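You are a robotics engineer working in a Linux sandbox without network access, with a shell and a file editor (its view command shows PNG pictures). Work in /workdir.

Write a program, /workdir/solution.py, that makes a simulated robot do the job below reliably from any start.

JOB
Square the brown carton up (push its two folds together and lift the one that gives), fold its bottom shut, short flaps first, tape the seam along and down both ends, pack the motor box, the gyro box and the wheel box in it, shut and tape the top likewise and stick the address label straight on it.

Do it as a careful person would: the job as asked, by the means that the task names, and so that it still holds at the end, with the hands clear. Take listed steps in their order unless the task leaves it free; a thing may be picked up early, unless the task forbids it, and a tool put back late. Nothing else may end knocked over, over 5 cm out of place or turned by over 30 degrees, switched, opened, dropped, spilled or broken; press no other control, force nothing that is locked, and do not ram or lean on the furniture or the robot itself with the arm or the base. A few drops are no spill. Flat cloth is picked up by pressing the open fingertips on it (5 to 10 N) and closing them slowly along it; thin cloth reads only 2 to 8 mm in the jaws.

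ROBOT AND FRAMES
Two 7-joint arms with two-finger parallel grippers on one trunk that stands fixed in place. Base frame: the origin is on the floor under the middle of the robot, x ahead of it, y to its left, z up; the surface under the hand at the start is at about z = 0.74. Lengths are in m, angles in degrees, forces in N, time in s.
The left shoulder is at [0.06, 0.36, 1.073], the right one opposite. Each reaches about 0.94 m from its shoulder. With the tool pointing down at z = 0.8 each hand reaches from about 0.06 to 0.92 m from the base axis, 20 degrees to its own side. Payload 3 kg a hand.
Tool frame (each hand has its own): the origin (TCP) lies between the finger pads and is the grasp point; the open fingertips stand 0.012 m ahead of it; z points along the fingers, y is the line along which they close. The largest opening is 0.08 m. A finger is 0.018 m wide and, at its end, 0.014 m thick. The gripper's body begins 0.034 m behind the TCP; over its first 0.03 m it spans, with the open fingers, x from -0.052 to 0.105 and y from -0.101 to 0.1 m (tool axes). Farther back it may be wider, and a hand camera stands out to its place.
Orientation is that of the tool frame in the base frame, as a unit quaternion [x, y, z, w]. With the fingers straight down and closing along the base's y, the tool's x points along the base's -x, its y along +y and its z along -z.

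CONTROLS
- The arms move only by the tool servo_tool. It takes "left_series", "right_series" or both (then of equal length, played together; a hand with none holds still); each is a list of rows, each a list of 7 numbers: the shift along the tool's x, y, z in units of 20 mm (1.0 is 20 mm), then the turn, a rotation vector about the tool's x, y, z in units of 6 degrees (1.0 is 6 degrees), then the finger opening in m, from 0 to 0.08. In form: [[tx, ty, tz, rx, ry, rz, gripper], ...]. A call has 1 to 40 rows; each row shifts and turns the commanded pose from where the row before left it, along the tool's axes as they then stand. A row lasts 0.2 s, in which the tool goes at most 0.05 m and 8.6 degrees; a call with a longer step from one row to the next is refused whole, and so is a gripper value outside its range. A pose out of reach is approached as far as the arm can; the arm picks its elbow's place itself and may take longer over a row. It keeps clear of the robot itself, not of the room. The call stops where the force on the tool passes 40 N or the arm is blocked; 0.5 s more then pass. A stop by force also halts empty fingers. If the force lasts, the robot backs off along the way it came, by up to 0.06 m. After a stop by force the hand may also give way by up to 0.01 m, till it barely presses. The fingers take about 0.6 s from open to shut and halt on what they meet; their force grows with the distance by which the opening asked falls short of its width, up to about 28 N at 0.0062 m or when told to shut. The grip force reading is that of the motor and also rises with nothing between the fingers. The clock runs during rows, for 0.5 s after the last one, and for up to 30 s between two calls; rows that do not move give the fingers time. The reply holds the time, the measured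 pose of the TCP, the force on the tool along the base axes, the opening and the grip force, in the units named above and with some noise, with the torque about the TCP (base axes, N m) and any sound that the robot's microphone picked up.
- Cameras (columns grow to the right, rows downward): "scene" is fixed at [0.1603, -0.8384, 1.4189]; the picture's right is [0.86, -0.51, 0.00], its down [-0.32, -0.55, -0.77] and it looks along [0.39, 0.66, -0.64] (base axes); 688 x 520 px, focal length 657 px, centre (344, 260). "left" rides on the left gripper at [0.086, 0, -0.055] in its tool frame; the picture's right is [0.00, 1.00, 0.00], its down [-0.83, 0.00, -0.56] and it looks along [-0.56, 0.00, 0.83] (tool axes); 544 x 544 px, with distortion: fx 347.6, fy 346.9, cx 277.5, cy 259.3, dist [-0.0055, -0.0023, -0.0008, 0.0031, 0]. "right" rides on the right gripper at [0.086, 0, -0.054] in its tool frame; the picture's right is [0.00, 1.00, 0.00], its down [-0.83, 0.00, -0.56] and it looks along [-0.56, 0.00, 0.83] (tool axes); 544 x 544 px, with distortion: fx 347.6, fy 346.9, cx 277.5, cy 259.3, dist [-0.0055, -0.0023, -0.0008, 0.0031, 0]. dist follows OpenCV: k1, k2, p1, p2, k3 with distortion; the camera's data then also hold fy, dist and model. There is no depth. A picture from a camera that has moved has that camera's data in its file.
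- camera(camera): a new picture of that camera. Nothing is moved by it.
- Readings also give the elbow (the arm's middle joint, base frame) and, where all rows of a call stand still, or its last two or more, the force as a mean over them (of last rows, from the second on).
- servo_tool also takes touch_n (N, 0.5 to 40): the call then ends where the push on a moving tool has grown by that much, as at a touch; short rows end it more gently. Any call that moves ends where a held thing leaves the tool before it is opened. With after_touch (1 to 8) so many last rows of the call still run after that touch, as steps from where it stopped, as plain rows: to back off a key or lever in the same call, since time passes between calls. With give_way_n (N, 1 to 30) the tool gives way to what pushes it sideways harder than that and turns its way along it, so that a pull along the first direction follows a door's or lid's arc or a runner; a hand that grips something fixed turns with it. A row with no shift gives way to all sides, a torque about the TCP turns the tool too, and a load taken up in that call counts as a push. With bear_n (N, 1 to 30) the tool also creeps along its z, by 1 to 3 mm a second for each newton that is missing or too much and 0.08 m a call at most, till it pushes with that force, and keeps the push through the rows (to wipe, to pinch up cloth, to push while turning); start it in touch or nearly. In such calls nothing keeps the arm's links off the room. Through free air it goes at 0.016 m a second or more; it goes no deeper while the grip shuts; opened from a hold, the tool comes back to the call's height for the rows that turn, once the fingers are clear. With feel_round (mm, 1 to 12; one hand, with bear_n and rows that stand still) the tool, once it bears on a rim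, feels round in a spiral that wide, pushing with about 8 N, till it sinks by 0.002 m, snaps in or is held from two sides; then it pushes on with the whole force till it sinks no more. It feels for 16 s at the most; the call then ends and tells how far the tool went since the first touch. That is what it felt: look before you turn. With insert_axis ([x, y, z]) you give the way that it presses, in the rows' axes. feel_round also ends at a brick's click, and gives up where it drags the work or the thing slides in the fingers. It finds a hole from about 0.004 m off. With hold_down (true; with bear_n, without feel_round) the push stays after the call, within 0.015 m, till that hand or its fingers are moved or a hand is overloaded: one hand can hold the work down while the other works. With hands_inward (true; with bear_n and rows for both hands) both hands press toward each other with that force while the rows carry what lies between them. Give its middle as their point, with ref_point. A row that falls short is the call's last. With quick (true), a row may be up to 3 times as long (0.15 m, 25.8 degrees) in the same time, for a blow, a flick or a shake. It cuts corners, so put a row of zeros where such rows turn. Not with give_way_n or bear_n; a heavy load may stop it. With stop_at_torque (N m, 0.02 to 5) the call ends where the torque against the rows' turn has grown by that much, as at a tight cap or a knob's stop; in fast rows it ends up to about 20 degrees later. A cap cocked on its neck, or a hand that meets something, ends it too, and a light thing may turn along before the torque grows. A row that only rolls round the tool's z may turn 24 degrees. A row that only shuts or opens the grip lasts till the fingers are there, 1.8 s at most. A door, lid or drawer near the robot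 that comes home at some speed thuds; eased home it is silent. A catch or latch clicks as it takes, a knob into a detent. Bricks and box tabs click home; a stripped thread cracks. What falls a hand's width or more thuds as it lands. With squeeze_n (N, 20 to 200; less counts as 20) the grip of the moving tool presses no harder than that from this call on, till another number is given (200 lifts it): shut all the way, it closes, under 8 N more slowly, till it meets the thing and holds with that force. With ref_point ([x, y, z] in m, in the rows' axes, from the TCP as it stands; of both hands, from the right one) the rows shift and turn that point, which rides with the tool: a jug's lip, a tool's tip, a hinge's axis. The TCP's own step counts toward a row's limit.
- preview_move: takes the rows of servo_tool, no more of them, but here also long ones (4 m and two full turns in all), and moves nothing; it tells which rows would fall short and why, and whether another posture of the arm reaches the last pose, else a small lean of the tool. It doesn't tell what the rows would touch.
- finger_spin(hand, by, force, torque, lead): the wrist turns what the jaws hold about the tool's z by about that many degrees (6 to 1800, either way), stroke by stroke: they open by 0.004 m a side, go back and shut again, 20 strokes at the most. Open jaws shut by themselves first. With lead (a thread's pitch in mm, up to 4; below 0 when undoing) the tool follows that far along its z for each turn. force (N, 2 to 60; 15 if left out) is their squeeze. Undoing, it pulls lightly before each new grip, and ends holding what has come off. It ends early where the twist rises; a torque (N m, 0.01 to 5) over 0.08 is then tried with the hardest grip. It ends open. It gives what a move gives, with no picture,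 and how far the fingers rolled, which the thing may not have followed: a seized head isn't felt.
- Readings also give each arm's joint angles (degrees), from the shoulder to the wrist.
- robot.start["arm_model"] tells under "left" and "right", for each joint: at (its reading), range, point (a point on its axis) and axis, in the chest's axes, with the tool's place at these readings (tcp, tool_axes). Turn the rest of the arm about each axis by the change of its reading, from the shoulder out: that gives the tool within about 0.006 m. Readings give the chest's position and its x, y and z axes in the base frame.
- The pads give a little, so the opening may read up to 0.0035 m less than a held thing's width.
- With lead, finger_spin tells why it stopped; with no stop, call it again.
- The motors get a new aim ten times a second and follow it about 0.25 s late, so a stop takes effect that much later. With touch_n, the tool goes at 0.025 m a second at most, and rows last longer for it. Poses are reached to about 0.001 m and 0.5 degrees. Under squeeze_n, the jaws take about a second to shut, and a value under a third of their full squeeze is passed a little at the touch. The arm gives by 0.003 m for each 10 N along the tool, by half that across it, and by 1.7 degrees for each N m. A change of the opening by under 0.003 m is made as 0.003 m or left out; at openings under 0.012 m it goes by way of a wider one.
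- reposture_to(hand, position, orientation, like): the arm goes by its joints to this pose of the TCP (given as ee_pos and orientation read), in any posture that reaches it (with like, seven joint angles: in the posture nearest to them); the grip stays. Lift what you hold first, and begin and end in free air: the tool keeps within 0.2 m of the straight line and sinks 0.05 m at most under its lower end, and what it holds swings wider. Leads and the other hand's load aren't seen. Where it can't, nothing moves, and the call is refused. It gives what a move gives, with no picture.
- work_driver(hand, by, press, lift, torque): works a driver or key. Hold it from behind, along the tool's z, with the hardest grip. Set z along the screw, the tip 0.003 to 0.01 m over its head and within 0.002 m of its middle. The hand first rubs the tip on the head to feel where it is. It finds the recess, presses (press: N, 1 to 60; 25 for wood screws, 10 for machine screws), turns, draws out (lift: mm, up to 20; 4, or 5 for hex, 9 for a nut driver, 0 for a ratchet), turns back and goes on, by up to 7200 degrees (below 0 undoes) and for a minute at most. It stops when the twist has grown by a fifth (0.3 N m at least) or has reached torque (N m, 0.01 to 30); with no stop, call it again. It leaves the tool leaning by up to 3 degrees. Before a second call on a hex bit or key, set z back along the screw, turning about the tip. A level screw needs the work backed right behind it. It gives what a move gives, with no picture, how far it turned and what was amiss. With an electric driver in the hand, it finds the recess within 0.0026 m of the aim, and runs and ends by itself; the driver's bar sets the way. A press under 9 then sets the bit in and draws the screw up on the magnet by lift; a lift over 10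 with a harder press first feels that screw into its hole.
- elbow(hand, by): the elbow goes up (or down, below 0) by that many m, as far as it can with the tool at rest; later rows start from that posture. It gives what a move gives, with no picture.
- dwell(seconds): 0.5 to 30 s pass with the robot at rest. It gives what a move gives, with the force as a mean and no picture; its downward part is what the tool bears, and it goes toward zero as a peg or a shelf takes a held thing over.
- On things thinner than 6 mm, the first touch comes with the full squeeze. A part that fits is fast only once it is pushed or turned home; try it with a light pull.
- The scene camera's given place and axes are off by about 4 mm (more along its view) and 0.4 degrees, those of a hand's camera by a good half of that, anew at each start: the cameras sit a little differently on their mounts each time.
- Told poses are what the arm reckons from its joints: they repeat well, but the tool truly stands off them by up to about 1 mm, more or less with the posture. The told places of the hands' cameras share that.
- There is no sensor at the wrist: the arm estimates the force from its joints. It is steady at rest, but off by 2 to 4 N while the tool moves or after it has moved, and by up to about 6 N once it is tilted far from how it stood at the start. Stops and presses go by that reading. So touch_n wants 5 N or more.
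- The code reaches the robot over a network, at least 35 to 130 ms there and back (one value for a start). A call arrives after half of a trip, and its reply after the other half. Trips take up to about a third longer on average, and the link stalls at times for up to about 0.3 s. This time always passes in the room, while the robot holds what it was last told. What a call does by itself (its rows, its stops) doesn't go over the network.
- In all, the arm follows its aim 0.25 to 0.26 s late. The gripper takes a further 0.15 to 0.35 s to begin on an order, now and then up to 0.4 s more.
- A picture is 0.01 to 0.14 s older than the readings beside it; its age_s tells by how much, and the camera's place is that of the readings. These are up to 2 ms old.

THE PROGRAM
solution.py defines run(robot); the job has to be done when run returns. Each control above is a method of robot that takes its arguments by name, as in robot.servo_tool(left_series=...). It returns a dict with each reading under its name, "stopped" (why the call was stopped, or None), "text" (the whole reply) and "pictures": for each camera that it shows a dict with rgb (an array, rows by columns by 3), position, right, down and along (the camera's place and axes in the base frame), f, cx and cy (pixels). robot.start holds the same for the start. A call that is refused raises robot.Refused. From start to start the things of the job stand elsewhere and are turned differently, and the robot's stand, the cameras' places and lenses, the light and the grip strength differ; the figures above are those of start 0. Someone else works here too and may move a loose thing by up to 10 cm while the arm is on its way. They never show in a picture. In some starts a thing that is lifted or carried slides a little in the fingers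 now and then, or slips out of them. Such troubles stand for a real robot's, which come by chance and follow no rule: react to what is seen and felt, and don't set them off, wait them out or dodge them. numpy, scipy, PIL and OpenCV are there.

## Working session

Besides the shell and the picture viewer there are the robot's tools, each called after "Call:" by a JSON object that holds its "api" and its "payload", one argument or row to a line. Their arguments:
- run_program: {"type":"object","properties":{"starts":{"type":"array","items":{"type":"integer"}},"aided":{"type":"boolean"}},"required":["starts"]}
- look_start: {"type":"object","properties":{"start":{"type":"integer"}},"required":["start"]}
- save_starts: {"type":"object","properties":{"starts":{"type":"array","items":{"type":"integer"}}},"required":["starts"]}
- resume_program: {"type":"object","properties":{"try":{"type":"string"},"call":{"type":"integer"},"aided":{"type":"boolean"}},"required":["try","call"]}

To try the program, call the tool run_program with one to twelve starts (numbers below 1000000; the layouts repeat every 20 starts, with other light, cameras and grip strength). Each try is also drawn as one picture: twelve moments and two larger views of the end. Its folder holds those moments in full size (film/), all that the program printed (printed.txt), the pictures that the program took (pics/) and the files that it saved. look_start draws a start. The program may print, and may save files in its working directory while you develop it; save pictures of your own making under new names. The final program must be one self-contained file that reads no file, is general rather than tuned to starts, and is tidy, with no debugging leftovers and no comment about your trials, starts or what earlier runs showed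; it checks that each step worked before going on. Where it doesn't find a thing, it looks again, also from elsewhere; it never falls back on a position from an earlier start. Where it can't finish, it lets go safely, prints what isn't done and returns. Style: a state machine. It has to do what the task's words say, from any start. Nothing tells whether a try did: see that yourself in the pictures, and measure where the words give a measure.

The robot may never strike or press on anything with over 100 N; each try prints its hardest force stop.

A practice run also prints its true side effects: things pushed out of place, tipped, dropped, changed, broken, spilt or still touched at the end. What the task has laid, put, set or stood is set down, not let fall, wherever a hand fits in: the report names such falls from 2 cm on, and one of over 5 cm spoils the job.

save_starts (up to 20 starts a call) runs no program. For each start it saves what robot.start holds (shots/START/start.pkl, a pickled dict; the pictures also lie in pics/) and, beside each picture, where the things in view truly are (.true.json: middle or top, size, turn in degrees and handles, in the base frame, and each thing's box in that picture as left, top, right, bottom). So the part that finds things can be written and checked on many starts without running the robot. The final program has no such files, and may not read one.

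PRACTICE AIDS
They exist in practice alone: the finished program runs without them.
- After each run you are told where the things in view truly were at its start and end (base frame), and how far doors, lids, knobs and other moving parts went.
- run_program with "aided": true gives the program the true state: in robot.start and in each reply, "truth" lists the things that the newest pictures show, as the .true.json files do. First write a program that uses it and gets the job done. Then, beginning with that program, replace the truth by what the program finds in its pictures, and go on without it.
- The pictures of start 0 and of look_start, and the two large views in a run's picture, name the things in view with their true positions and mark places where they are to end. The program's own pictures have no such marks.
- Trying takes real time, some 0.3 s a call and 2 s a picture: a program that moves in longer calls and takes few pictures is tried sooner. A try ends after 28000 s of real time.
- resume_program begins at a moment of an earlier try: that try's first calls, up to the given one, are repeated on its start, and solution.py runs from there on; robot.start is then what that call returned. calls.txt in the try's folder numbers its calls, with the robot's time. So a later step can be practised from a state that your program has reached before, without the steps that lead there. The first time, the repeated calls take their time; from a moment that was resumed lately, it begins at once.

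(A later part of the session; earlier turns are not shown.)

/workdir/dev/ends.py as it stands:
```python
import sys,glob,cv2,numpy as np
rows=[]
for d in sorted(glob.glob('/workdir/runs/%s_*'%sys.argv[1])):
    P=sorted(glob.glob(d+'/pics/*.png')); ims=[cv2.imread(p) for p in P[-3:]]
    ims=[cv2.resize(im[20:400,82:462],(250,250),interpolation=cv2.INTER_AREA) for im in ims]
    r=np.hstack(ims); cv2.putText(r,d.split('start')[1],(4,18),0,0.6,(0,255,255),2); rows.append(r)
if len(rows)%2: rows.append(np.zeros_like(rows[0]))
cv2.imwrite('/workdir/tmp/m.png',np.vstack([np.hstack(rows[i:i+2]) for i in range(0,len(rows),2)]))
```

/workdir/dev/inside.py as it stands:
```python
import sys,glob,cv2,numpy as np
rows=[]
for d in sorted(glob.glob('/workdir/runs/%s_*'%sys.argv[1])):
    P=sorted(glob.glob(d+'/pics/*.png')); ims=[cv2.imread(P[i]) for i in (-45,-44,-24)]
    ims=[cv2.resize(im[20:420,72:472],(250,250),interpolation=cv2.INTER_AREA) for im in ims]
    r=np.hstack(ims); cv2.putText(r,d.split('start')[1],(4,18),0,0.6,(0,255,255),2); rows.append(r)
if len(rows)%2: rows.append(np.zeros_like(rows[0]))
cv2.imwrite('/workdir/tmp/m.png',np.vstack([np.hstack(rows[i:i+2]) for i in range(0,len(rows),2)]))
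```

```bash
cd /workdir; cp solution.py versions/v5_run165.py; python3 dev/ends.py 165; cp tmp/m.png tmp/ends165.png; python3 dev/inside.py 165; cp tmp/m.png tmp/inside165.png
```

```text
(no output)
```

View /workdir/tmp/ends165.png

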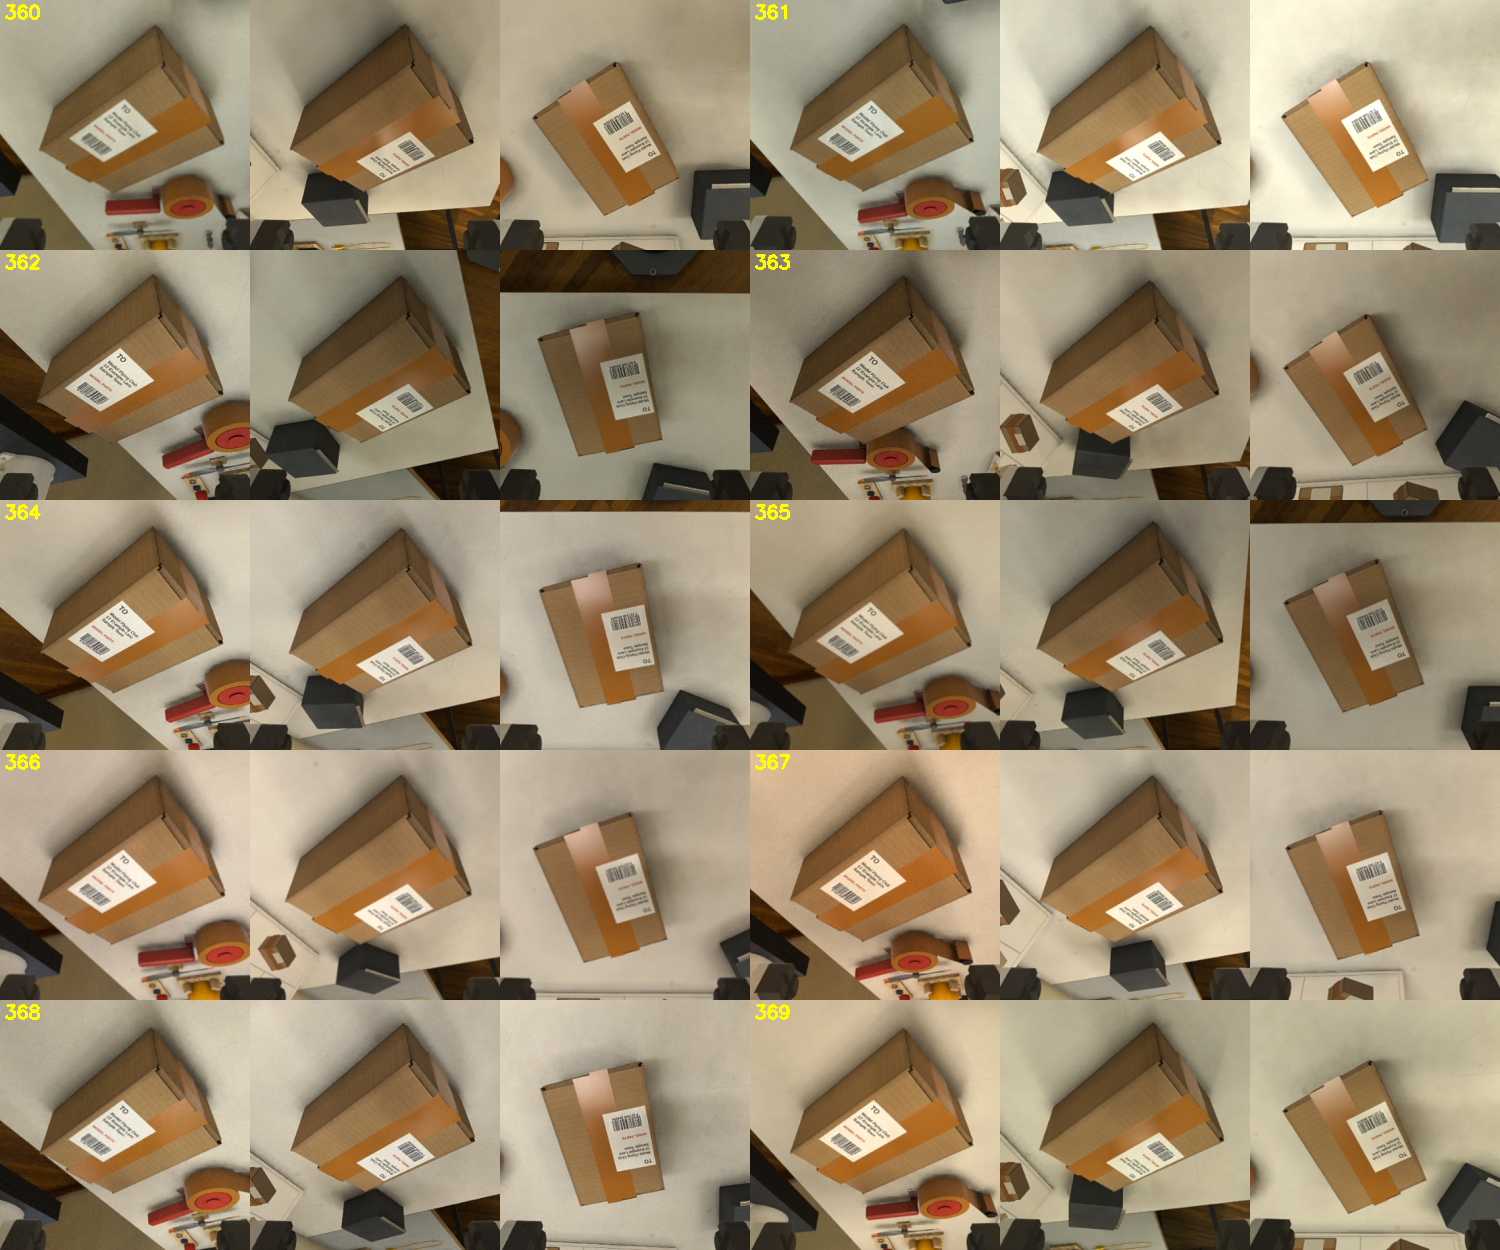

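View /workdir/tmp/inside165.png

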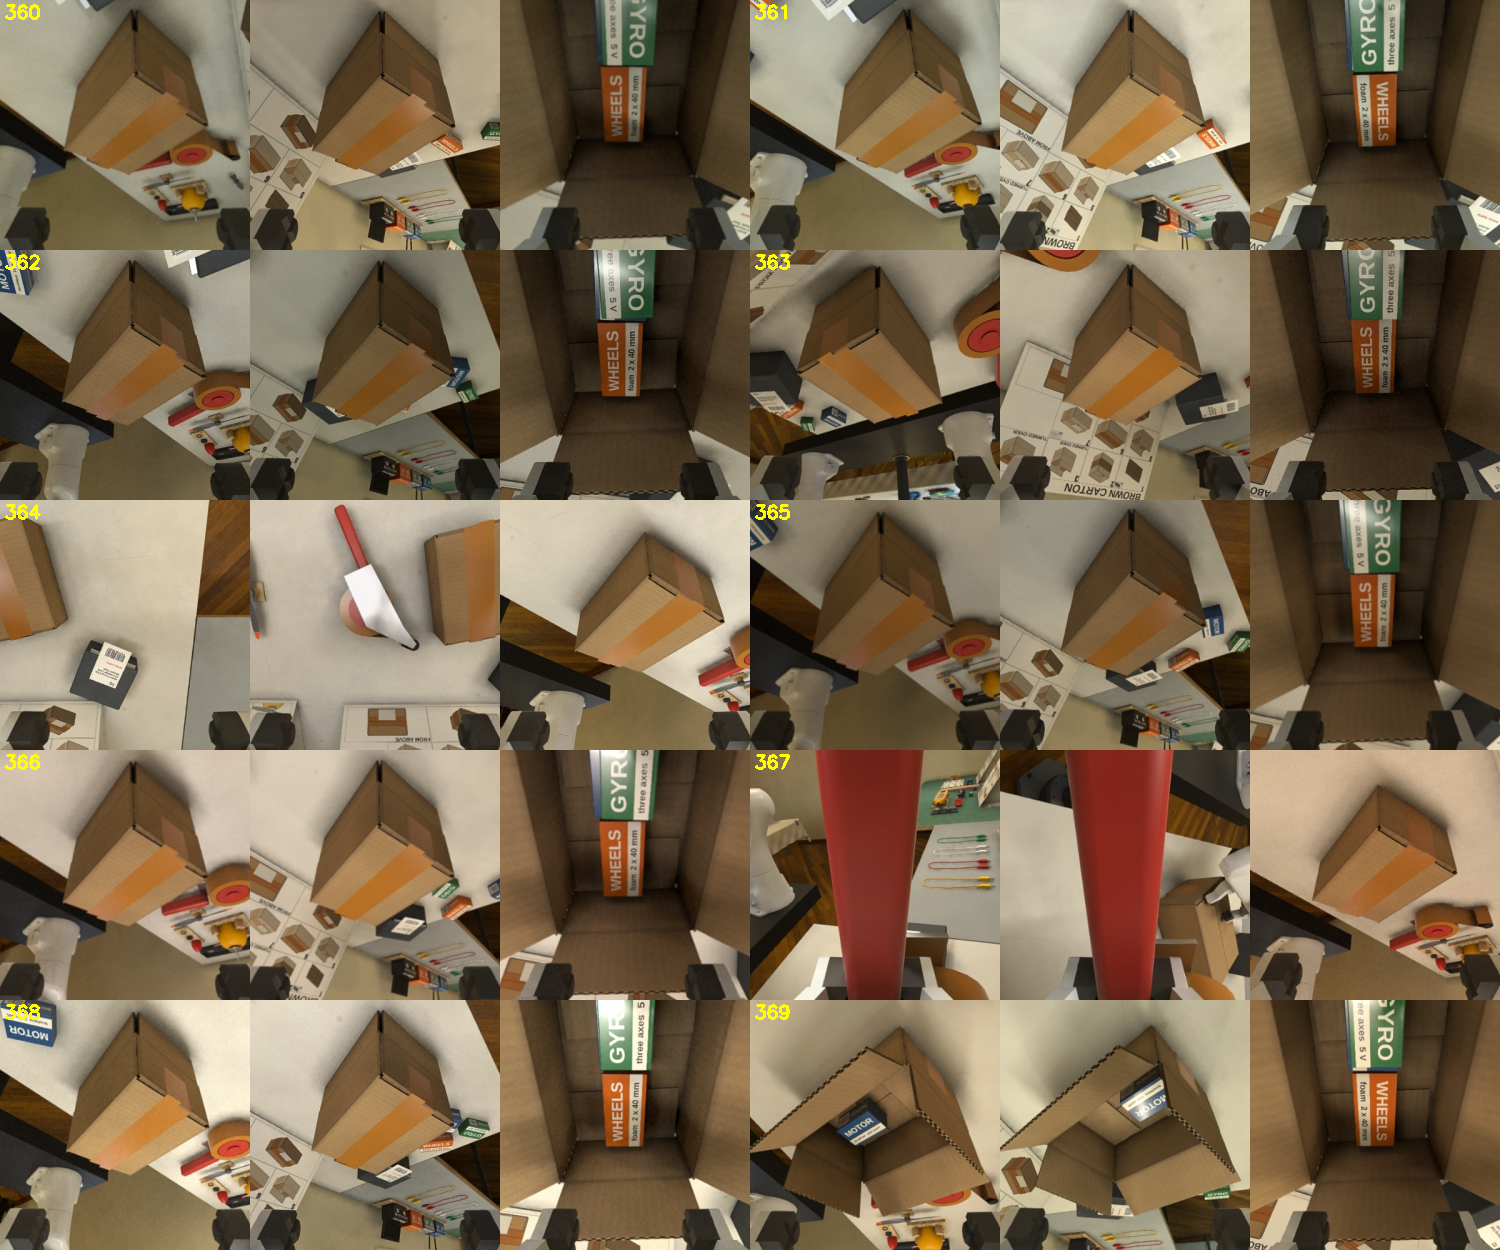

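```bash
cd /workdir; cat dev/inside.py; for s in 364 367 369; do echo == $s; ls runs/165_start$s/pics | grep png | tr '\n' ' '; echo; done; grep -n "" runs/165_start367/calls.txt | sed -n '1,5p'
```

```text
import sys,glob,cv2,numpy as np
rows=[]
for d in sorted(glob.glob('/workdir/runs/%s_*'%sys.argv[1])):
    P=sorted(glob.glob(d+'/pics/*.png')); ims=[cv2.imread(P[i]) for i in (-45,-44,-24)]
    ims=[cv2.resize(im[20:420,72:472],(250,250),interpolation=cv2.INTER_AREA) for im in ims]
    r=np.hstack(ims); cv2.putText(r,d.split('start')[1],(4,18),0,0.6,(0,255,255),2); rows.append(r)
if len(rows)%2: rows.append(np.zeros_like(rows[0]))
cv2.imwrite('/workdir/tmp/m.png',np.vstack([np.hstack(rows[i:i+2]) for i in range(0,len(rows),2)]))
== 364
000_left.png 000_right.png 000_scene.png 003_left.png 006_right.png 009_left.png 011_right.png 018_left.png 026_left.png 031_right.png 035_right.png 044_right.png 048_left.png 050_right.png 074_left.png 076_right.png 093_left.png 095_right.png 114_left.png 116_right.png 128_left.png 130_right.png 145_left.png 148_right.png 160_left.png 162_right.png 172_right.png 175_right.png 178_right.png 186_right.png 215_right.png 224_right.png 228_left.png 230_right.png 233_left.png 235_right.png 255_left.png 257_right.png 267_left.png 269_right.png 273_left.png 277_left.png 282_left.png 289_left.png 292_left.png 294_right.png 299_left.png 302_left.png 308_left.png 314_left.png 317_left.png 319_right.png 324_left.png 328_left.png 333_left.png 339_left.png 342_left.png 344_right.png 358_left.png 361_right.png 375_left.png 377_right.png 384_right.png 387_right.png 391_right.png 398_right.png 401_right.png 410_right.png 413_left.png 415_right.png 418_left.png 420_right.png 423_left.png 425_right.png 428_left.png 430_right.png 433_left.png 435_right.png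 444_right.png 447_right.png 450_right.png 457_right.png 491_right.png 494_left.png 496_right.png 499_left.png 501_right.png 505_right.png 508_right.png 512_right.png 521_left.png 523_right.png 526_left.png 528_right.png 532_right.png 535_right.png 539_right.png 551_left.png 553_right.png 556_left.png 558_right.png 563_right.png 566_right.png 569_right.png 577_left.png 579_right.png 582_left.png 584_right.png 588_right.png 591_right.png 594_right.png 603_left.png 605_right.png 608_left.png 610_right.png 615_right.png 618_right.png 621_right.png 636_left.png 638_right.png 641_left.png 643_right.png 648_right.png 651_right.png 654_right.png 659_left.png 661_right.png 664_left.png 666_right.png 669_right.png 672_right.png 675_left.png 677_right.png 680_left.png 682_right.png 689_right.png 692_right.png 695_right.png 703_right.png 736_right.png 739_left.png 741_right.png 744_left.png 746_right.png 751_left.png 753_left.png 760_left.png 767_left.png 789_left.png 791_right.png 795_right.png 
== 367
000_left.png 000_right.png 000_scene.png 003_left.png 005_right.png 009_left.png 011_right.png 018_right.png 022_right.png 030_right.png 034_left.png 036_right.png 060_left.png 062_right.png 079_left.png 081_right.png 100_left.png 102_right.png 114_left.png 116_right.png 132_left.png 134_right.png 147_left.png 149_right.png 157_right.png 161_right.png 164_right.png 172_right.png 202_right.png 211_right.png 215_left.png 217_right.png 220_left.png 222_right.png 242_left.png 244_right.png 254_left.png 256_right.png 262_left.png 265_left.png 270_left.png 277_left.png 280_left.png 282_right.png 286_left.png 289_left.png 295_left.png 301_left.png 304_left.png 306_right.png 311_left.png 314_left.png 319_left.png 325_left.png 329_left.png 331_right.png 345_left.png 347_right.png 361_left.png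 363_right.png 371_right.png 374_right.png 377_right.png 384_right.png 397_right.png 406_right.png 409_left.png 411_right.png 414_left.png 416_right.png 419_left.png 421_right.png 424_left.png 426_right.png 429_left.png 431_right.png 440_right.png 443_right.png 446_right.png 453_right.png 482_right.png 491_right.png 494_left.png 496_right.png 499_left.png 501_right.png 504_left.png 506_right.png 509_left.png 511_right.png 514_left.png 516_right.png 525_right.png 528_right.png 531_right.png 538_right.png 571_right.png 574_left.png 576_right.png 579_left.png 581_right.png 586_left.png 588_left.png 595_left.png 602_left.png 623_left.png 625_right.png 630_right.png 
== 369
000_left.png 000_right.png 000_scene.png 003_left.png 005_right.png 009_left.png 011_right.png 018_left.png 028_left.png 035_right.png 038_right.png 047_right.png 051_left.png 053_right.png 077_left.png 079_right.png 096_left.png 098_right.png 119_left.png 121_right.png 133_left.png 135_right.png 149_left.png 151_right.png 165_left.png 167_right.png 175_right.png 178_right.png 181_right.png 189_right.png 218_right.png 228_right.png 231_left.png 233_right.png 236_left.png 238_right.png 258_left.png 260_right.png 270_left.png 272_right.png 277_left.png 280_left.png 285_left.png 292_left.png 295_left.png 297_right.png 301_left.png 304_left.png 312_left.png 314_right.png 319_right.png 322_left.png 324_right.png 327_left.png 329_right.png 335_left.png 338_left.png 341_left.png 345_left.png 347_right.png 351_left.png 354_left.png 361_left.png 367_left.png 370_left.png 372_right.png 378_left.png 381_left.png 386_left.png 392_left.png 395_left.png 397_right.png 411_left.png 413_right.png 427_left.png 430_right.png 437_right.png 440_right.png 443_right.png 451_right.png 479_right.png 488_right.png 491_left.png 493_right.png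 496_left.png 498_right.png 504_left.png 506_left.png 513_left.png 520_left.png 542_left.png 544_right.png 549_right.png 
1:1 2.4 s servo_tool
2:2 3.4 s dwell
3:3 3.5 s camera
4:4 4.6 s dwell
5:5 4.6 s camera
```

```bash
cd /workdir; cat src/b_arms.py
```

```text
# ---------------------------------------------------------------- the arms

HANDS = LEFT, RIGHT = "left", "right"
SIDE = {LEFT: 1, RIGHT: -1}
SHOULDER = {hand: vec(0.06, 0.36 * SIDE[hand], 1.073) for hand in HANDS}
DOWN = axes(-Z, -X)
WRIST, WRIST_MIDDLE = -0.23 * Z, -45  # its place in the hand's frame, and the middle of its last joint's range
FOLDED, STRETCHED, FULL_REACH = 0.3, 0.76, 0.78  # from the shoulder to the wrist
CLEAR_HEIGHT = 1.04
PARK = {LEFT: Pose(vec(0.44, 0.24, 1.08), DOWN), RIGHT: Pose(vec(0.44, -0.52, 1.08), DOWN)}
PARK_JOINTS = {LEFT: [18, -25, 0, 145, 0, 60, 18], RIGHT: [-23, -23, 0, 143, 0, 60, -23]}
ELBOW_OUT = [-45, 55, 75, 96, -40, 80, -78]  # of the right arm, so that the left hand can work beside its forearm
WRIST_ACROSS = [45, 0, 0, 140, 115, 30, -135]  # of the left arm, so that its hand can point to the right
POINTING_AHEAD = ([30, 25, 0, 125, 0, -10, -75], [-10, 30, 35, 120, -120, 30, 30],  # postures of the left arm
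                  [-35, 50, 62, 115, -135, 30, 10], [-65, 70, 75, 135, -145, 40, -10])


def hand_parts(opening):
    """Boxes that outline a hand: fingers, palm, motor, camera and wrist."""
    return [((-0.009, opening / 2, -0.034), (0.009, opening / 2 + 0.015, 0.012)),
            ((-0.009, -opening / 2 - 0.015, -0.034), (0.009, -opening / 2, 0.012)),
            ((-0.019, -0.102, -0.15), (0.019, 0.102, -0.036)),
            ((-0.052, -0.016, -0.078), (-0.026, 0.016, -0.034)),
            ((0.067, -0.013, -0.075), (0.105, 0.013, -0.036)),
            ((-0.042, -0.042, -0.26), (0.042, 0.042, -0.1))]


def lean_and_spin(R):
    """Splits an orientation into a lean from the vertical and a spin from DOWN."""
    axis = np.cross(-Z, R[:, 2])
    size = np.linalg.norm(axis)
    lean = axis / size * math.atan2(size, -R[2, 2]) if size > 1e-9 else ORIGIN
    return lean, heading(-cv2.Rodrigues(-lean)[0] @ R[:, 0])


def wrist_angle(hand, pose, near=WRIST_MIDDLE):
    """About what the last joint reads at that pose, and the spin that goes with it."""
    bearing = heading(pose.p - SHOULDER[hand])
    angle = near + wrap(SIDE[hand] * (lean_and_spin(pose.R)[1] - bearing) - near)
    return angle, bearing + SIDE[hand] * angle


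def within_reach(hand, pose, least=FOLDED, most=STRETCHED):
    """That pose, drawn in or out if the arm would be stretched or folded up."""
    arm = pose(WRIST) - SHOULDER[hand]
    out, limits = math.hypot(*arm[:2]), np.sqrt(np.maximum(vec(least, most) ** 2 - arm[2] ** 2, 0))
    return pose.shifted((np.clip(out, *limits) - out) * unit(arm * (X + Y)))


class Arms:
    """Moves the hands through poses given in the base frame."""

    def __init__(self, robot):
        self.robot = robot
        self.reading = robot.start
        self.aim = {hand: self.pose(hand) for hand in HANDS}
        self.opening = {hand: float(np.clip(self.gap(hand), 0, 0.08)) for hand in HANDS}
        self.heard = ""
        self.trail = []

    def pose(self, hand):
        turn = Rotation.from_quat(self.reading[hand + "_orientation"])
        return Pose(vec(*self.reading[hand + "_ee_pos"]), turn.as_matrix())

    def gap(self, hand):
        return self.reading[hand + "_finger_gap"]

    def holds(self, hand):
        """Whether the shut fingers are kept apart by something thick."""
        return self.opening[hand] == 0 and self.gap(hand) > 0.012

    def squeeze(self):
        """By how much a thing between the hands keeps them farther apart than they were told to be."""
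        return np.linalg.norm(self.pose(LEFT).p - self.pose(RIGHT).p) - np.linalg.norm(self.aim[LEFT].p - self.aim[RIGHT].p)

    def order(self, control, **arguments):
        try:
            self.reading = getattr(self.robot, control)(**arguments)
        except self.robot.Refused as refusal:
            raise Trouble(f"the robot refused: {refusal}") from None
        self.heard += " ".join(str(value) for key, value in self.reading.items() if "heard" in key)

    def dwell(self, seconds):
        self.order("dwell", seconds=seconds)

    def settle(self, hands=HANDS):
        """Takes the measured poses for the commanded ones."""
        for hand in hands:
            self.aim[hand] = self.pose(hand)

    def rows(self, hand, poses):
        rows, last = [], self.aim[hand]
        for pose in poses:
            step = last.inverse() @ pose
            turn = Rotation.from_matrix(step.R).as_rotvec(degrees=True)
            rows.append([*map(float, step.p / 0.02), *map(float, turn / 6), self.opening[hand]])
            last = pose
        return rows

    def play(self, paths, **options):
        """One row for each pose. Tells whether a touch that was asked for ended it."""
        count = len(next(iter(paths.values())))
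        for first in range(0, count, 40):
            part = {hand: path[first:first + 40] for hand, path in paths.items()}
            holding = [hand for hand in part if self.holds(hand)]
            self.order("servo_tool", **{hand + "_series": self.rows(hand, path) for hand, path in part.items()}, **options)
            stopped = self.reading["stopped"] or ""
            row = re.search(r"row (\d+)", stopped)
            gone = int(row[1]) - 1 if row else 40
            self.trail.append(({hand: [self.aim[hand], *path[:gone]] for hand, path in part.items()}, dict(self.opening)))
            self.aim.update({hand: path[-1] for hand, path in part.items()})
            touched = "touch_n" in options and "force on the tool" in stopped
            short = [hand for hand in part if hand + " hand out of reach" in self.reading["text"]]
            if stopped or short:
                self.settle(HANDS if stopped and "changed by" not in stopped else part)
            if "left the tool" in stopped:
                self.dwell(1.5)
            expect(all(map(self.holds, holding)), "a thing has slipped out of the fingers", Lost)
            if touched:
                return True
            expect(not stopped, "a move was " + stopped.split(";")[0].split(" (the")[0])
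            if short:
                raise OutOfReach(short[0])
        return False

    def move(self, ways, opening=None, step=0.04, turn=8, **options):
        """Straight lines from pose to pose; with two hands, their poses are reached together."""
        if opening is not None:
            self.opening.update({hand: float(opening) for hand in ways})
        paths = {hand: [] for hand in ways}
        now = {hand: self.aim[hand] for hand in ways}
        for goals in zip(*ways.values()):
            goals = dict(zip(ways, goals))
            size = max(max(np.linalg.norm(goal.p - now[hand].p) / step, goal.angle_to(now[hand]) / turn)
                       for hand, goal in goals.items())
            for hand, goal in goals.items():
                paths[hand] += [now[hand].blend(goal, share) for share in span(0, 1, 1 / max(size, 1))]
            now = goals
        return self.play(paths, **options)

    def persist(self, ways, tries=3, step=0.04, **options):
        """Like move, but after a jolt has stopped the hands they go on from where they are, more slowly."""
        try:
            self.move(ways, step=step, **options)
        except Trouble as trouble:
            if isinstance(trouble, Lost) or tries == 1:
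                raise
            behind = np.sum([[np.linalg.norm(pose.p - self.aim[hand].p) for pose in way] for hand, way in ways.items()], 0)
            rest = {hand: way[behind.argmin():] for hand, way in ways.items()}
            self.persist(rest, tries - 1, min(step / 2, 0.004), **options)

    def shift(self, hands, by, **options):
        return self.move({hand: [self.aim[hand].shifted(by)] for hand in hands}, **options)

    def grip(self, hand, opening, **options):
        self.opening[hand] = float(opening)
        self.order("servo_tool", **{hand + "_series": self.rows(hand, [self.aim[hand]])}, **options)
        self.trail.append(({hand: [self.aim[hand]]}, dict(self.opening)))

    def set_down(self, hands):
        """Lowers what those hands hold till it touches, and lets it go."""
        for hand in filter(self.holds, hands):
            self.shift([hand], (TABLE + 0.014 - self.aim[hand].p[2]) * Z, touch_n=6)
            self.grip(hand, min(self.gap(hand) + 0.02, 0.08))

    @contextmanager
    def undone_on_trouble(self):
        """If something goes wrong within, the hands go back the way they came, and so put back what they hold."""
        self.trail = []
        try:
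            yield
        except Lost:
            raise
        except Trouble:
            for ways, openings in self.trail[::-1]:
                for hand in ways:
                    if self.opening[hand] != openings[hand]:
                        self.grip(hand, openings[hand])
                with suppress(OutOfReach):
                    self.move({hand: way[::-1] for hand, way in ways.items()}, step=0.02, turn=8.5)
            raise

    def flight(self, hand, goal, height):
        """Up, over and down, turning the way that the wrist allows."""
        start = self.aim[hand]
        spins = (wrist_angle(hand, start, self.reading[hand + "_joint angles"][6])[1],
                 wrist_angle(hand, goal)[1])
        leans = lean_and_spin(start.R)[0], lean_and_spin(goal.R)[0]
        ends = [within_reach(hand, pose.shifted(Z * max(0, height - pose.p[2])), 0, FULL_REACH) for pose in (start, goal)]
        size = max(np.linalg.norm(ends[1].p - ends[0].p) / 0.045,
                   math.hypot(spins[1] - spins[0], math.degrees(np.linalg.norm(leans[1] - leans[0]))) / 7.5)
        over = [Pose(ends[0].p + share * (ends[1].p - ends[0].p),
                     cv2.Rodrigues(leans[0] + share * (leans[1] - leans[0]))[0]
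                     @ turned(Z, spins[0] + share * (spins[1] - spins[0])) @ DOWN)
                for share in span(0, 1, 1 / max(size, 1))]
        return [ends[0]], over, [goal]

    def fly(self, goals, opening, height):
        ways = {hand: [] for hand in goals}
        for legs in zip(*(self.flight(hand, goal, height) for hand, goal in goals.items())):
            count = max(map(len, legs))
            for hand, leg in zip(goals, legs):
                ways[hand] += leg + leg[-1:] * (count - len(leg))
        pace = 0.55 if any(map(self.holds, goals)) else 1
        self.move(ways, opening=opening, step=0.048 * pace, turn=8.4 * pace)

    def travel(self, goals, opening=None, height=CLEAR_HEIGHT):
        """Takes hands through free air, above that height; an arm that falls short draws back and starts anew."""
        try:
            self.fly(goals, opening, height)
        except OutOfReach as short:
            hand, = short.args
            if "other arm" in self.reading["text"]:
                self.shift([hand], 0.1 * SIDE[hand] * Y)
            else:
                self.reposture(hand, PARK[hand], PARK_JOINTS[hand])
            self.fly(goals, opening, height)

    def reposture(self, hand, pose, joints):
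        """Takes a hand to that pose, with the arm's joints about at those angles."""
        self.order("reposture_to", hand=hand, position=pose.p.tolist(), like=joints,
                   orientation=Rotation.from_matrix(pose.R).as_quat().tolist())
        if self.reading["stopped"]:
            self.settle()
            raise Trouble(f"the {hand} arm was stopped while it changed its posture")
        self.aim[hand] = pose

    def begin(self, hand, way, postures):
        """Takes a hand to the start of that way, in the first of those postures from which the arm can follow it."""
        for joints in postures:
            self.reposture(hand, way[0], joints)
            if "every row is in reach" in self.robot.preview_move(**{hand + "_series": self.rows(hand, way[1:])})["text"]:
                return
        raise OutOfReach(hand)

    def park(self, hands=HANDS):
        """Takes the hands out of the way, and elbows that have wandered back to their usual places."""
        self.travel({hand: PARK[hand] for hand in hands})
        for hand in hands:
            if np.abs(vec(*self.reading[hand + "_joint angles"]) - PARK_JOINTS[hand]).max() > 15:
                self.reposture(hand, PARK[hand], PARK_JOINTS[hand])
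```

```bash
cd /workdir; python3 - <<'P'
import cv2,numpy as np
def row(s,names):
    ims=[]
    for n in names:
        im=cv2.resize(cv2.imread(f'runs/165_start{s}/pics/{n}.png'),(300,300),interpolation=cv2.INTER_AREA)
        cv2.putText(im,f'{s} {n}',(4,18),0,0.55,(0,255,255),2); ims.append(im)
    return np.hstack(ims)
R=[row(364,['233_left','235_right','339_left','744_left','746_right']),
row(364,['398_right','457_right','491_right','521_left','523_right']),
row(367,['220_left','222_right','325_left','579_left','581_right']),
row(367,['414_left','416_right','499_left','501_right','453_right']),
row(369,['236_left','238_right','392_left','496_left','498_right'])]
cv2.imwrite('tmp/m.png',np.vstack(R))
P
grep -n -i "servo\|camera" runs/165_start367/calls.txt | sed -n '1,3p'; ls runs/165_start367
```

```text
1:1 2.4 s servo_tool
3:3 3.5 s camera
5:5 4.6 s camera
calls.txt
film
film.png
pics
printed.txt
solution.py
```

View /workdir/tmp/m.png

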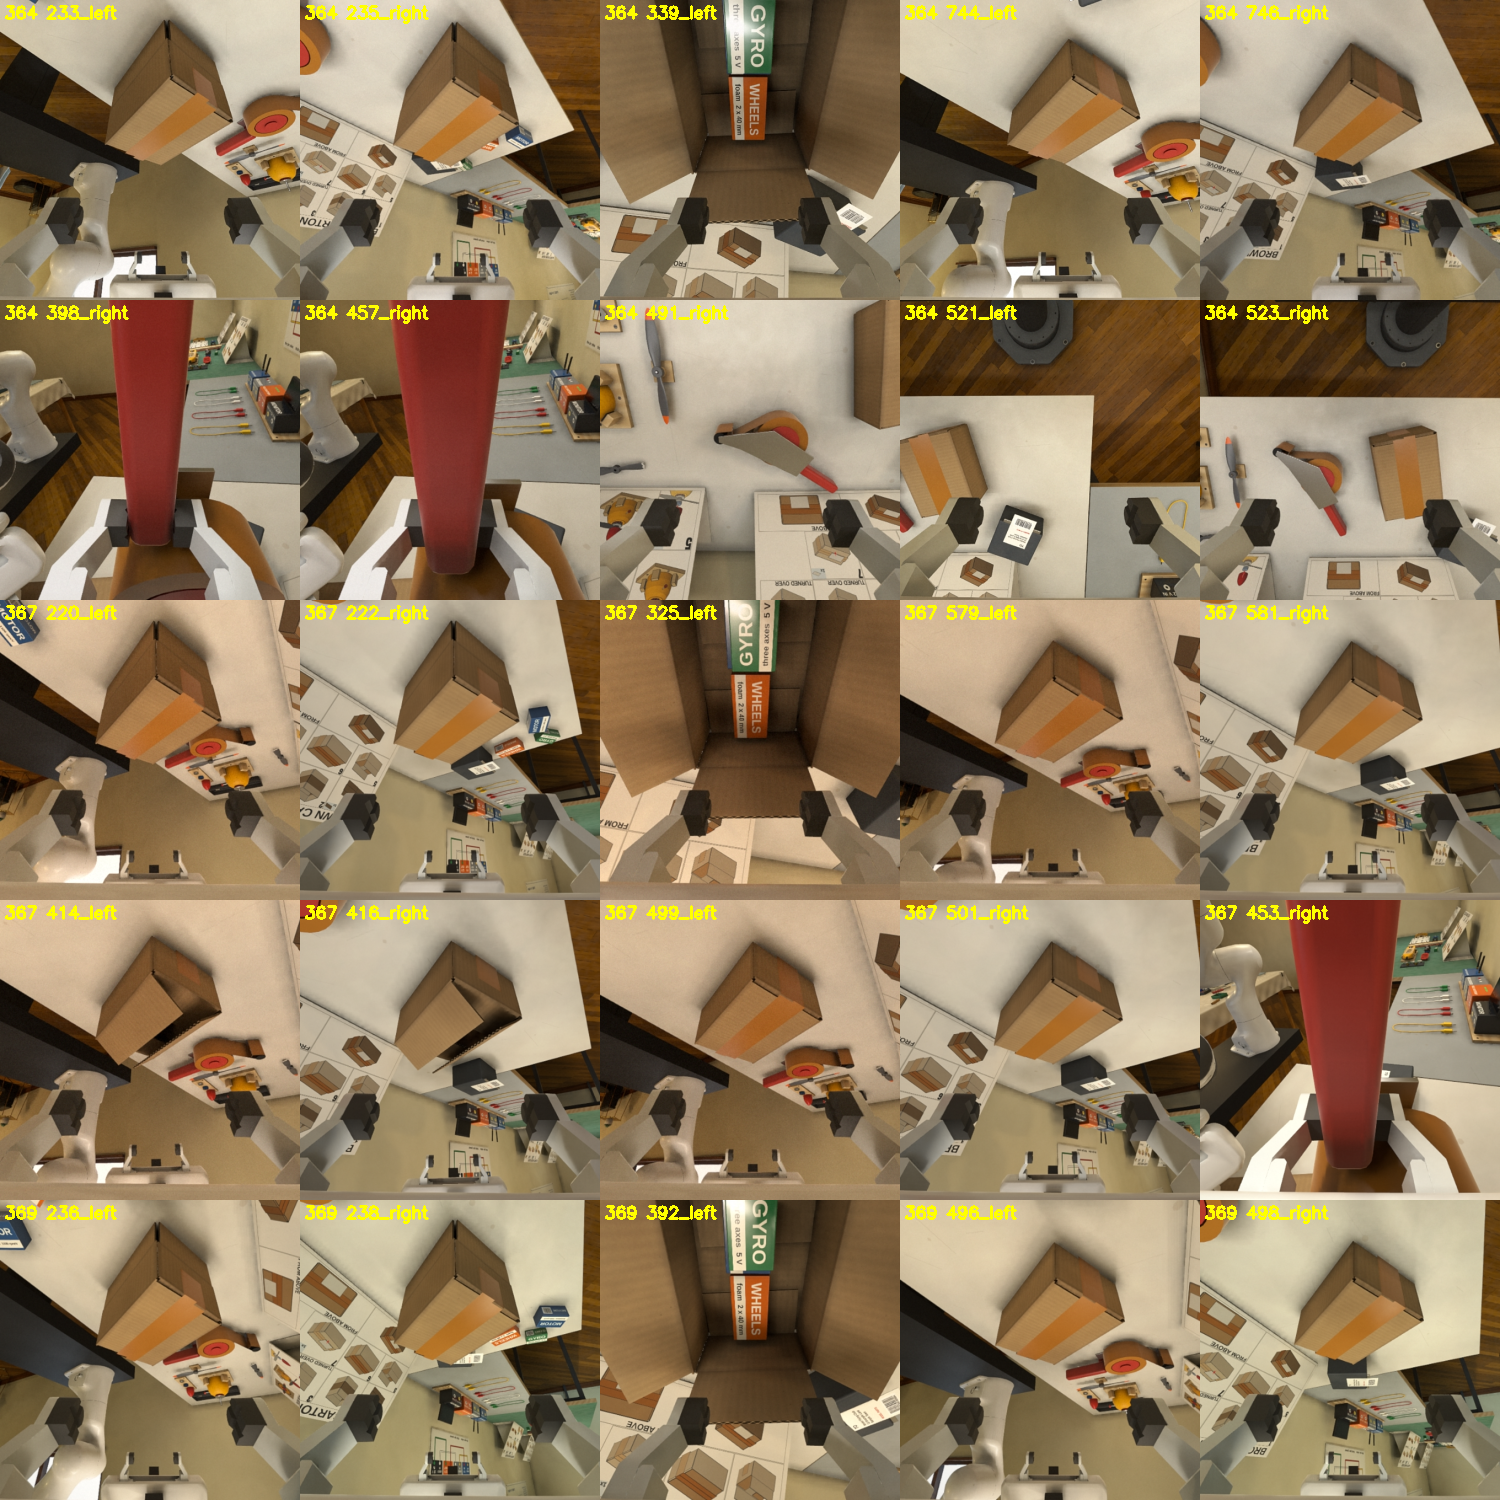

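```bash
cd /workdir; cat dev/build.sh; cat dev/extra_plain.py; ls dev; bash dev/build.sh
```

```text
#!/bin/bash
cd /workdir; echo "$@" > dev/stop
cat src/a_base.py src/b_arms.py src/c_moves.py src/d_eyes.py src/e_room.py src/f_job.py dev/harness.py dev/ctruth.py dev/truth.py dev/extra.py > solution.py; python3 -m py_compile solution.py
OMP_NUM_THREADS=1 python3 -c "import runpy,os; os.chdir('/tmp'); runpy.run_path('/workdir/solution.py')" || echo BUILD BROKEN
_take=Job.tape
def tape(self):
    print('      r [grip force]',self.arms.reading['right_finger_force']); return _take(self)
Job.tape=tape
base1.py
benches.py
bias
brief.py
build.sh
ctruth.py
data.py
drops.sh
dry.py
e1.py
e10.py
e11.py
e12.py
e13.py
e14.py
e15.py
e16.py
e2.py
e3.py
e4.py
e5.py
e6.py
e7.py
e8.py
e9.py
ends.py
env.py
extra.py
extra_drop.py
extra_far.py
extra_plain.py
extra_roller.py
extra_square.py
extra_std.py
final.sh
from.sh
harness.py
inside.py
kin.py
last.sh
lay.py
lib0.py
logs.sh
maps.py
mode
mont.py
pics.py
scene.py
seed
show.py
stop
sub.py
tails.sh
track.py
truth.py
vis.py
wrists.py
x1.py
x2.py
x3.py
x4.py
x5.py
```

Call:
{"api": "run_program", "payload": {
  "starts": [364,367],
  "aided": true
}}

```text
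start 364: the program ran to its end; ended at 1020 s after 477 calls; force stops 0; side effects: none; picture: runs/166_start364/film.png
truly, at the start (base frame, m): brown carton middle [0.567, -0.225, 0.742], turned 3.0 degrees; motor box middle [0.533, 0.113, 0.758], turned 100.0 degrees; brown carton inside top [0.569, -0.263, 0.811], turned 3.0 degrees; gyro box middle [0.774, 0.15, 0.753], turned 80.0 degrees; wheel box middle [0.549, -0.043, 0.755], turned -82.0 degrees; address label middle [0.743, 0.023, 0.815], turned -113.0 degrees; brown carton left bottom flap middle [0.543, -0.301, 0.748], turned to 0.0 degrees (shut 90.0, open 0.0); brown carton front bottom flap middle [0.571, -0.304, 0.742], turned to 0.0 degrees (shut 90.0, open 0.0); brown carton left wall middle [0.539, -0.226, 0.748], turned to 2.0 degrees (shut 90.0, open 0.0); brown carton left top flap middle [0.535, -0.151, 0.748], turned to 0.0 degrees (shut 90.0, open 0.0); brown carton front top flap middle [0.563, -0.146, 0.742], turned to 0.0 degrees (shut 90.0, open 0.0); red tape gun middle [0.668, -0.449, 0.769], turned 16.0 degrees; brown carton back bottom flap middle [0.706, -0.297, 0.75], turned to 0.0 degrees (shut 90.0, open 0.0); brown carton back wall middle [0.702, -0.218, 0.75], turned to 178.0 degrees (shut 90.0, open 0.0); new propeller middle [0.599, -0.61, 0.765], turned 0.0 degrees
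truly, at the end (base frame, m): brown carton middle [0.537, -0.1, 0.786], turned 13.0 degrees; address label middle [0.544, -0.134, 0.833], turned -76.0 degrees; new propeller middle [0.599, -0.61, 0.765], turned 0.0 degrees; thick washer middle [0.504, -0.702, 0.751], turned 90.0 degrees; red tape gun middle [0.658, -0.45, 0.769], turned 16.0 degrees; knurled nut middle [0.504, -0.754, 0.753], turned 90.0 degrees; brown carton back top flap middle [0.563, -0.201, 0.831], turned to 89.9 degrees (shut 90.0, open 0.0); brown carton left top flap middle [0.493, -0.181, 0.827], turned to 89.8 degrees (shut 90.0, open 0.0); brown carton back wall middle [0.571, -0.235, 0.786], turned to 91.5 degrees (shut 90.0, open 0.0); spinner cone middle [0.504, -0.814, 0.771], turned 90.0 degrees; brown carton left wall middle [0.46, -0.189, 0.786], turned to 88.5 degrees (shut 90.0, open 0.0)
truly, parts that move: brown carton left bottom flap turns from 90 (shut) to 0 (open) degrees: 0 at the start, 0 to 156.3 on the way, 89.7 at the end; brown carton front bottom flap turns from 90 (shut) to 0 (open) degrees: 0 at the start, 0 to 90.5 on the way, 90 at the end; brown carton left wall turns from 90 (shut) to 0 (open) degrees: 2 at the start, 2 to 134 on the way, 88.5 at the end; brown carton left top flap turns from 90 (shut) to 0 (open) degrees: 0 at the start, 0 to 100.1 on the way, 89.8 at the end; brown carton front top flap turns from 90 (shut) to 0 (open) degrees: 0 at the start, -84.1 to 90.4 on the way, 90.2 at the end; brown carton back bottom flap turns from 90 (shut) to 0 (open) degrees: 0 at the start, -1.5 to 90.4 on the way, 90 at the end; brown carton back wall turns from 90 (shut) to 0 (open) degrees: 178 at the start, 46 to 178 on the way, 91.5 at the end; brown carton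 back top flap turns from 90 (shut) to 0 (open) degrees: 0 at the start, -85 to 90.4 on the way, 89.9 at the end

start 367: the program ran to its end; ended at 1225 s after 623 calls; force stops 0; side effects: none; picture: runs/166_start367/film.png
truly, at the start (base frame, m): motor box middle [0.399, 0.09, 0.758], turned -112.0 degrees; brown carton inside top [0.456, -0.182, 0.811], turned -34.0 degrees; gyro box middle [0.395, 0.19, 0.753], turned -49.0 degrees; wheel box middle [0.516, 0.189, 0.755], turned 9.0 degrees; address label middle [0.607, 0.17, 0.815], turned -90.0 degrees; label feeder middle [0.645, 0.17, 0.777], turned -90.0 degrees; brown carton back bottom flap middle [0.546, -0.29, 0.75], turned to 0.0 degrees (shut 90.0, open 0.0); red tape gun middle [0.508, -0.439, 0.769], turned 9.0 degrees; brown carton back wall middle [0.59, -0.224, 0.75], turned to 178.0 degrees (shut 90.0, open 0.0); brown carton front bottom flap middle [0.434, -0.216, 0.742], turned to 0.0 degrees (shut 90.0, open 0.0); brown carton left bottom flap middle [0.413, -0.197, 0.748], turned to 0.0 degrees (shut 90.0, open 0.0); yellow video lead middle [0.68, 0.525, 0.743]; brown carton left wall middle [0.454, -0.134, 0.748], turned to 2.0 degrees (shut 90.0, open 0.0); brown carton back top flap middle [0.633, -0.158, 0.75], turned to 0.0 degrees (shut 90.0, open 0.0); yellow video plug middle [0.797, 0.502, 0.746], turned -90.0 degrees; brown carton front top flap middle [0.521, -0.084, 0.742], turned to 0.0 degrees (shut 90.0, open 0.0)
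truly, at the end (base frame, m): brown carton middle [0.527, -0.075, 0.786], turned 18.0 degrees; address label middle [0.541, -0.112, 0.833], turned -72.0 degrees; new propeller middle [0.499, -0.56, 0.765], turned 0.0 degrees; red tape gun middle [0.484, -0.444, 0.769], turned 10.0 degrees; thick washer middle [0.404, -0.652, 0.751], turned 90.0 degrees; label feeder middle [0.645, 0.17, 0.777], turned -90.0 degrees; knurled nut middle [0.404, -0.704, 0.753], turned 90.0 degrees; spinner cone middle [0.404, -0.764, 0.771], turned 90.0 degrees; brown carton front top flap middle [0.538, -0.108, 0.831], turned to 90.2 degrees (shut 90.0, open 0.0); brown carton back top flap middle [0.562, -0.174, 0.831], turned to 89.9 degrees (shut 90.0, open 0.0); brown carton back wall middle [0.573, -0.206, 0.786], turned to 91.4 degrees (shut 90.0, open 0.0)
truly, parts that move: brown carton back bottom flap turns from 90 (shut) to 0 (open) degrees: 0 at the start, -1.5 to 90.5 on the way, 90 at the end; brown carton back wall turns from 90 (shut) to 0 (open) degrees: 178 at the start, 45.8 to 178 on the way, 91.4 at the end; brown carton front bottom flap turns from 90 (shut) to 0 (open) degrees: 0 at the start, 0 to 90.6 on the way, 90 at the end; brown carton left bottom flap turns from 90 (shut) to 0 (open) degrees: 0 at the start, 0 to 155.3 on the way, 89.7 at the end; brown carton left wall turns from 90 (shut) to 0 (open) degrees: 2 at the start, 2 to 134.2 on the way, 88.6 at the end; brown carton back top flap turns from 90 (shut) to 0 (open) degrees: 0 at the start, -85.8 to 90.4 on the way, 89.9 at the end; brown carton front top flap turns from 90 (shut) to 0 (open) degrees: 0 at the start, -85.2 to 90.4 on the way, 90.2 at the end; brown carton left top flap turns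 from 90 (shut) to 0 (open) degrees: 0 at the start, 0 to 101.2 on the way, 89.9 at the end
```

```bash
cd /workdir; grep -n "^==\|stick\|grip force\|hold the seam" runs/166_start367/log.txt | cut -c1-200 | sed -n '1,100p'; cat dev/extra_roller.py
```

```text
1:== survey call 1 t=1
8:== make_room call 13 t=14
9:== place_flat call 15 t=18
12:== place_flat call 26 t=32
14:== square_up call 30 t=37
16:== place_tube call 50 t=90
18:== place_tube call 66 t=122
20:== stand_up call 72 t=131
21:== turn_to_bench call 86 t=165
23:== turn_to_bench call 99 t=191
25:== fold_short_flaps call 105 t=199
26:== fold_long_flaps call 115 t=232
28:== hold_shut call 129 t=268
31:== take_gun call 142 t=294
34:== tape call 152 t=313
35:      r [grip force] 38.8
38:== put_gun_back call 180 t=370
41:== check_tape call 193 t=396
44:== turn_over call 204 t=409
45:== splay call 220 t=455
47:== pack call 232 t=486
52:== pack call 257 t=528
57:== pack call 281 t=570
62:== fold_short_flaps call 305 t=609
64:== fold_long_flaps call 321 t=648
66:== hold_shut call 337 t=698
69:== take_gun call 350 t=727
72:== tape call 360 t=746
73:      r [grip force] 38.0
80:== put_gun_back call 368 t=758
84:== check_tape call 380 t=785
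89:check_tape: the tape does not hold the seam from end to end
93:== hold_shut call 404 t=806
96:== take_gun call 418 t=836
99:== tape call 428 t=854
100:      r [grip force] 37.3
104:tape: the tape did not stick
108:== put_gun_back call 461 t=918
111:== check_tape call 474 t=948
116:check_tape: the tape does not hold the seam from end to end
120:== hold_shut call 498 t=968
123:== take_gun call 512 t=997
126:== tape call 522 t=1015
127:      r [grip force] 38.2
133:== put_gun_back call 549 t=1071
135:== check_tape call 560 t=1100
138:== take_label call 571 t=1112
140:== stick_label call 591 t=1149
141:== release_label call 594 t=1158
142:== press_label call 602 t=1177
143:== check_label call 611 t=1206

def gunstate(A):
    A.robot.keep=False; T=[t for t in A.robot.camera(camera='right').get('truth',[]) if t['name']=='red tape gun']; A.robot.keep=True
    if not T: return 'unseen'
    g=T[0]; H=A.pose(RIGHT); a,b=H.inverse()(g['centre']),H.inverse()(g['handles'][0]); d=a-b
    sw=math.degrees(math.atan2(d[1],-d[0])-math.atan2(0.0173,0.0943)); tip=math.degrees(math.atan2(d[2],-d[0]))
    return 'sw %.1f tip %.1f out %.1f'%(sw,tip,-(1e3*((a+b)/2)[0]+5-17))
_go0=Roller.go
def go(self,*sts):
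    A=self.arms; h=len(A.heard); _go0(self,*sts); h=A.heard[h:]
    print('   r',A.robot.n,np.round(vec(*self.station)*[1e3,1e3,1,1]),'give',np.round(1e3*self.give(),1)[::2],'slid %.1f'%(1e3*self.slid),np.round(vec(*A.reading['right_ft_force'])@self.carton.R)[::2],'T%.2f'%(vec(*A.reading['right_ft_torque'])@A.pose(RIGHT).R[:,2]),'%.1f'%(1e3*A.gap(RIGHT)),gunstate(A),h.count('rip') or '','snap' if 'snap' in h else '')
Roller.go=go
```

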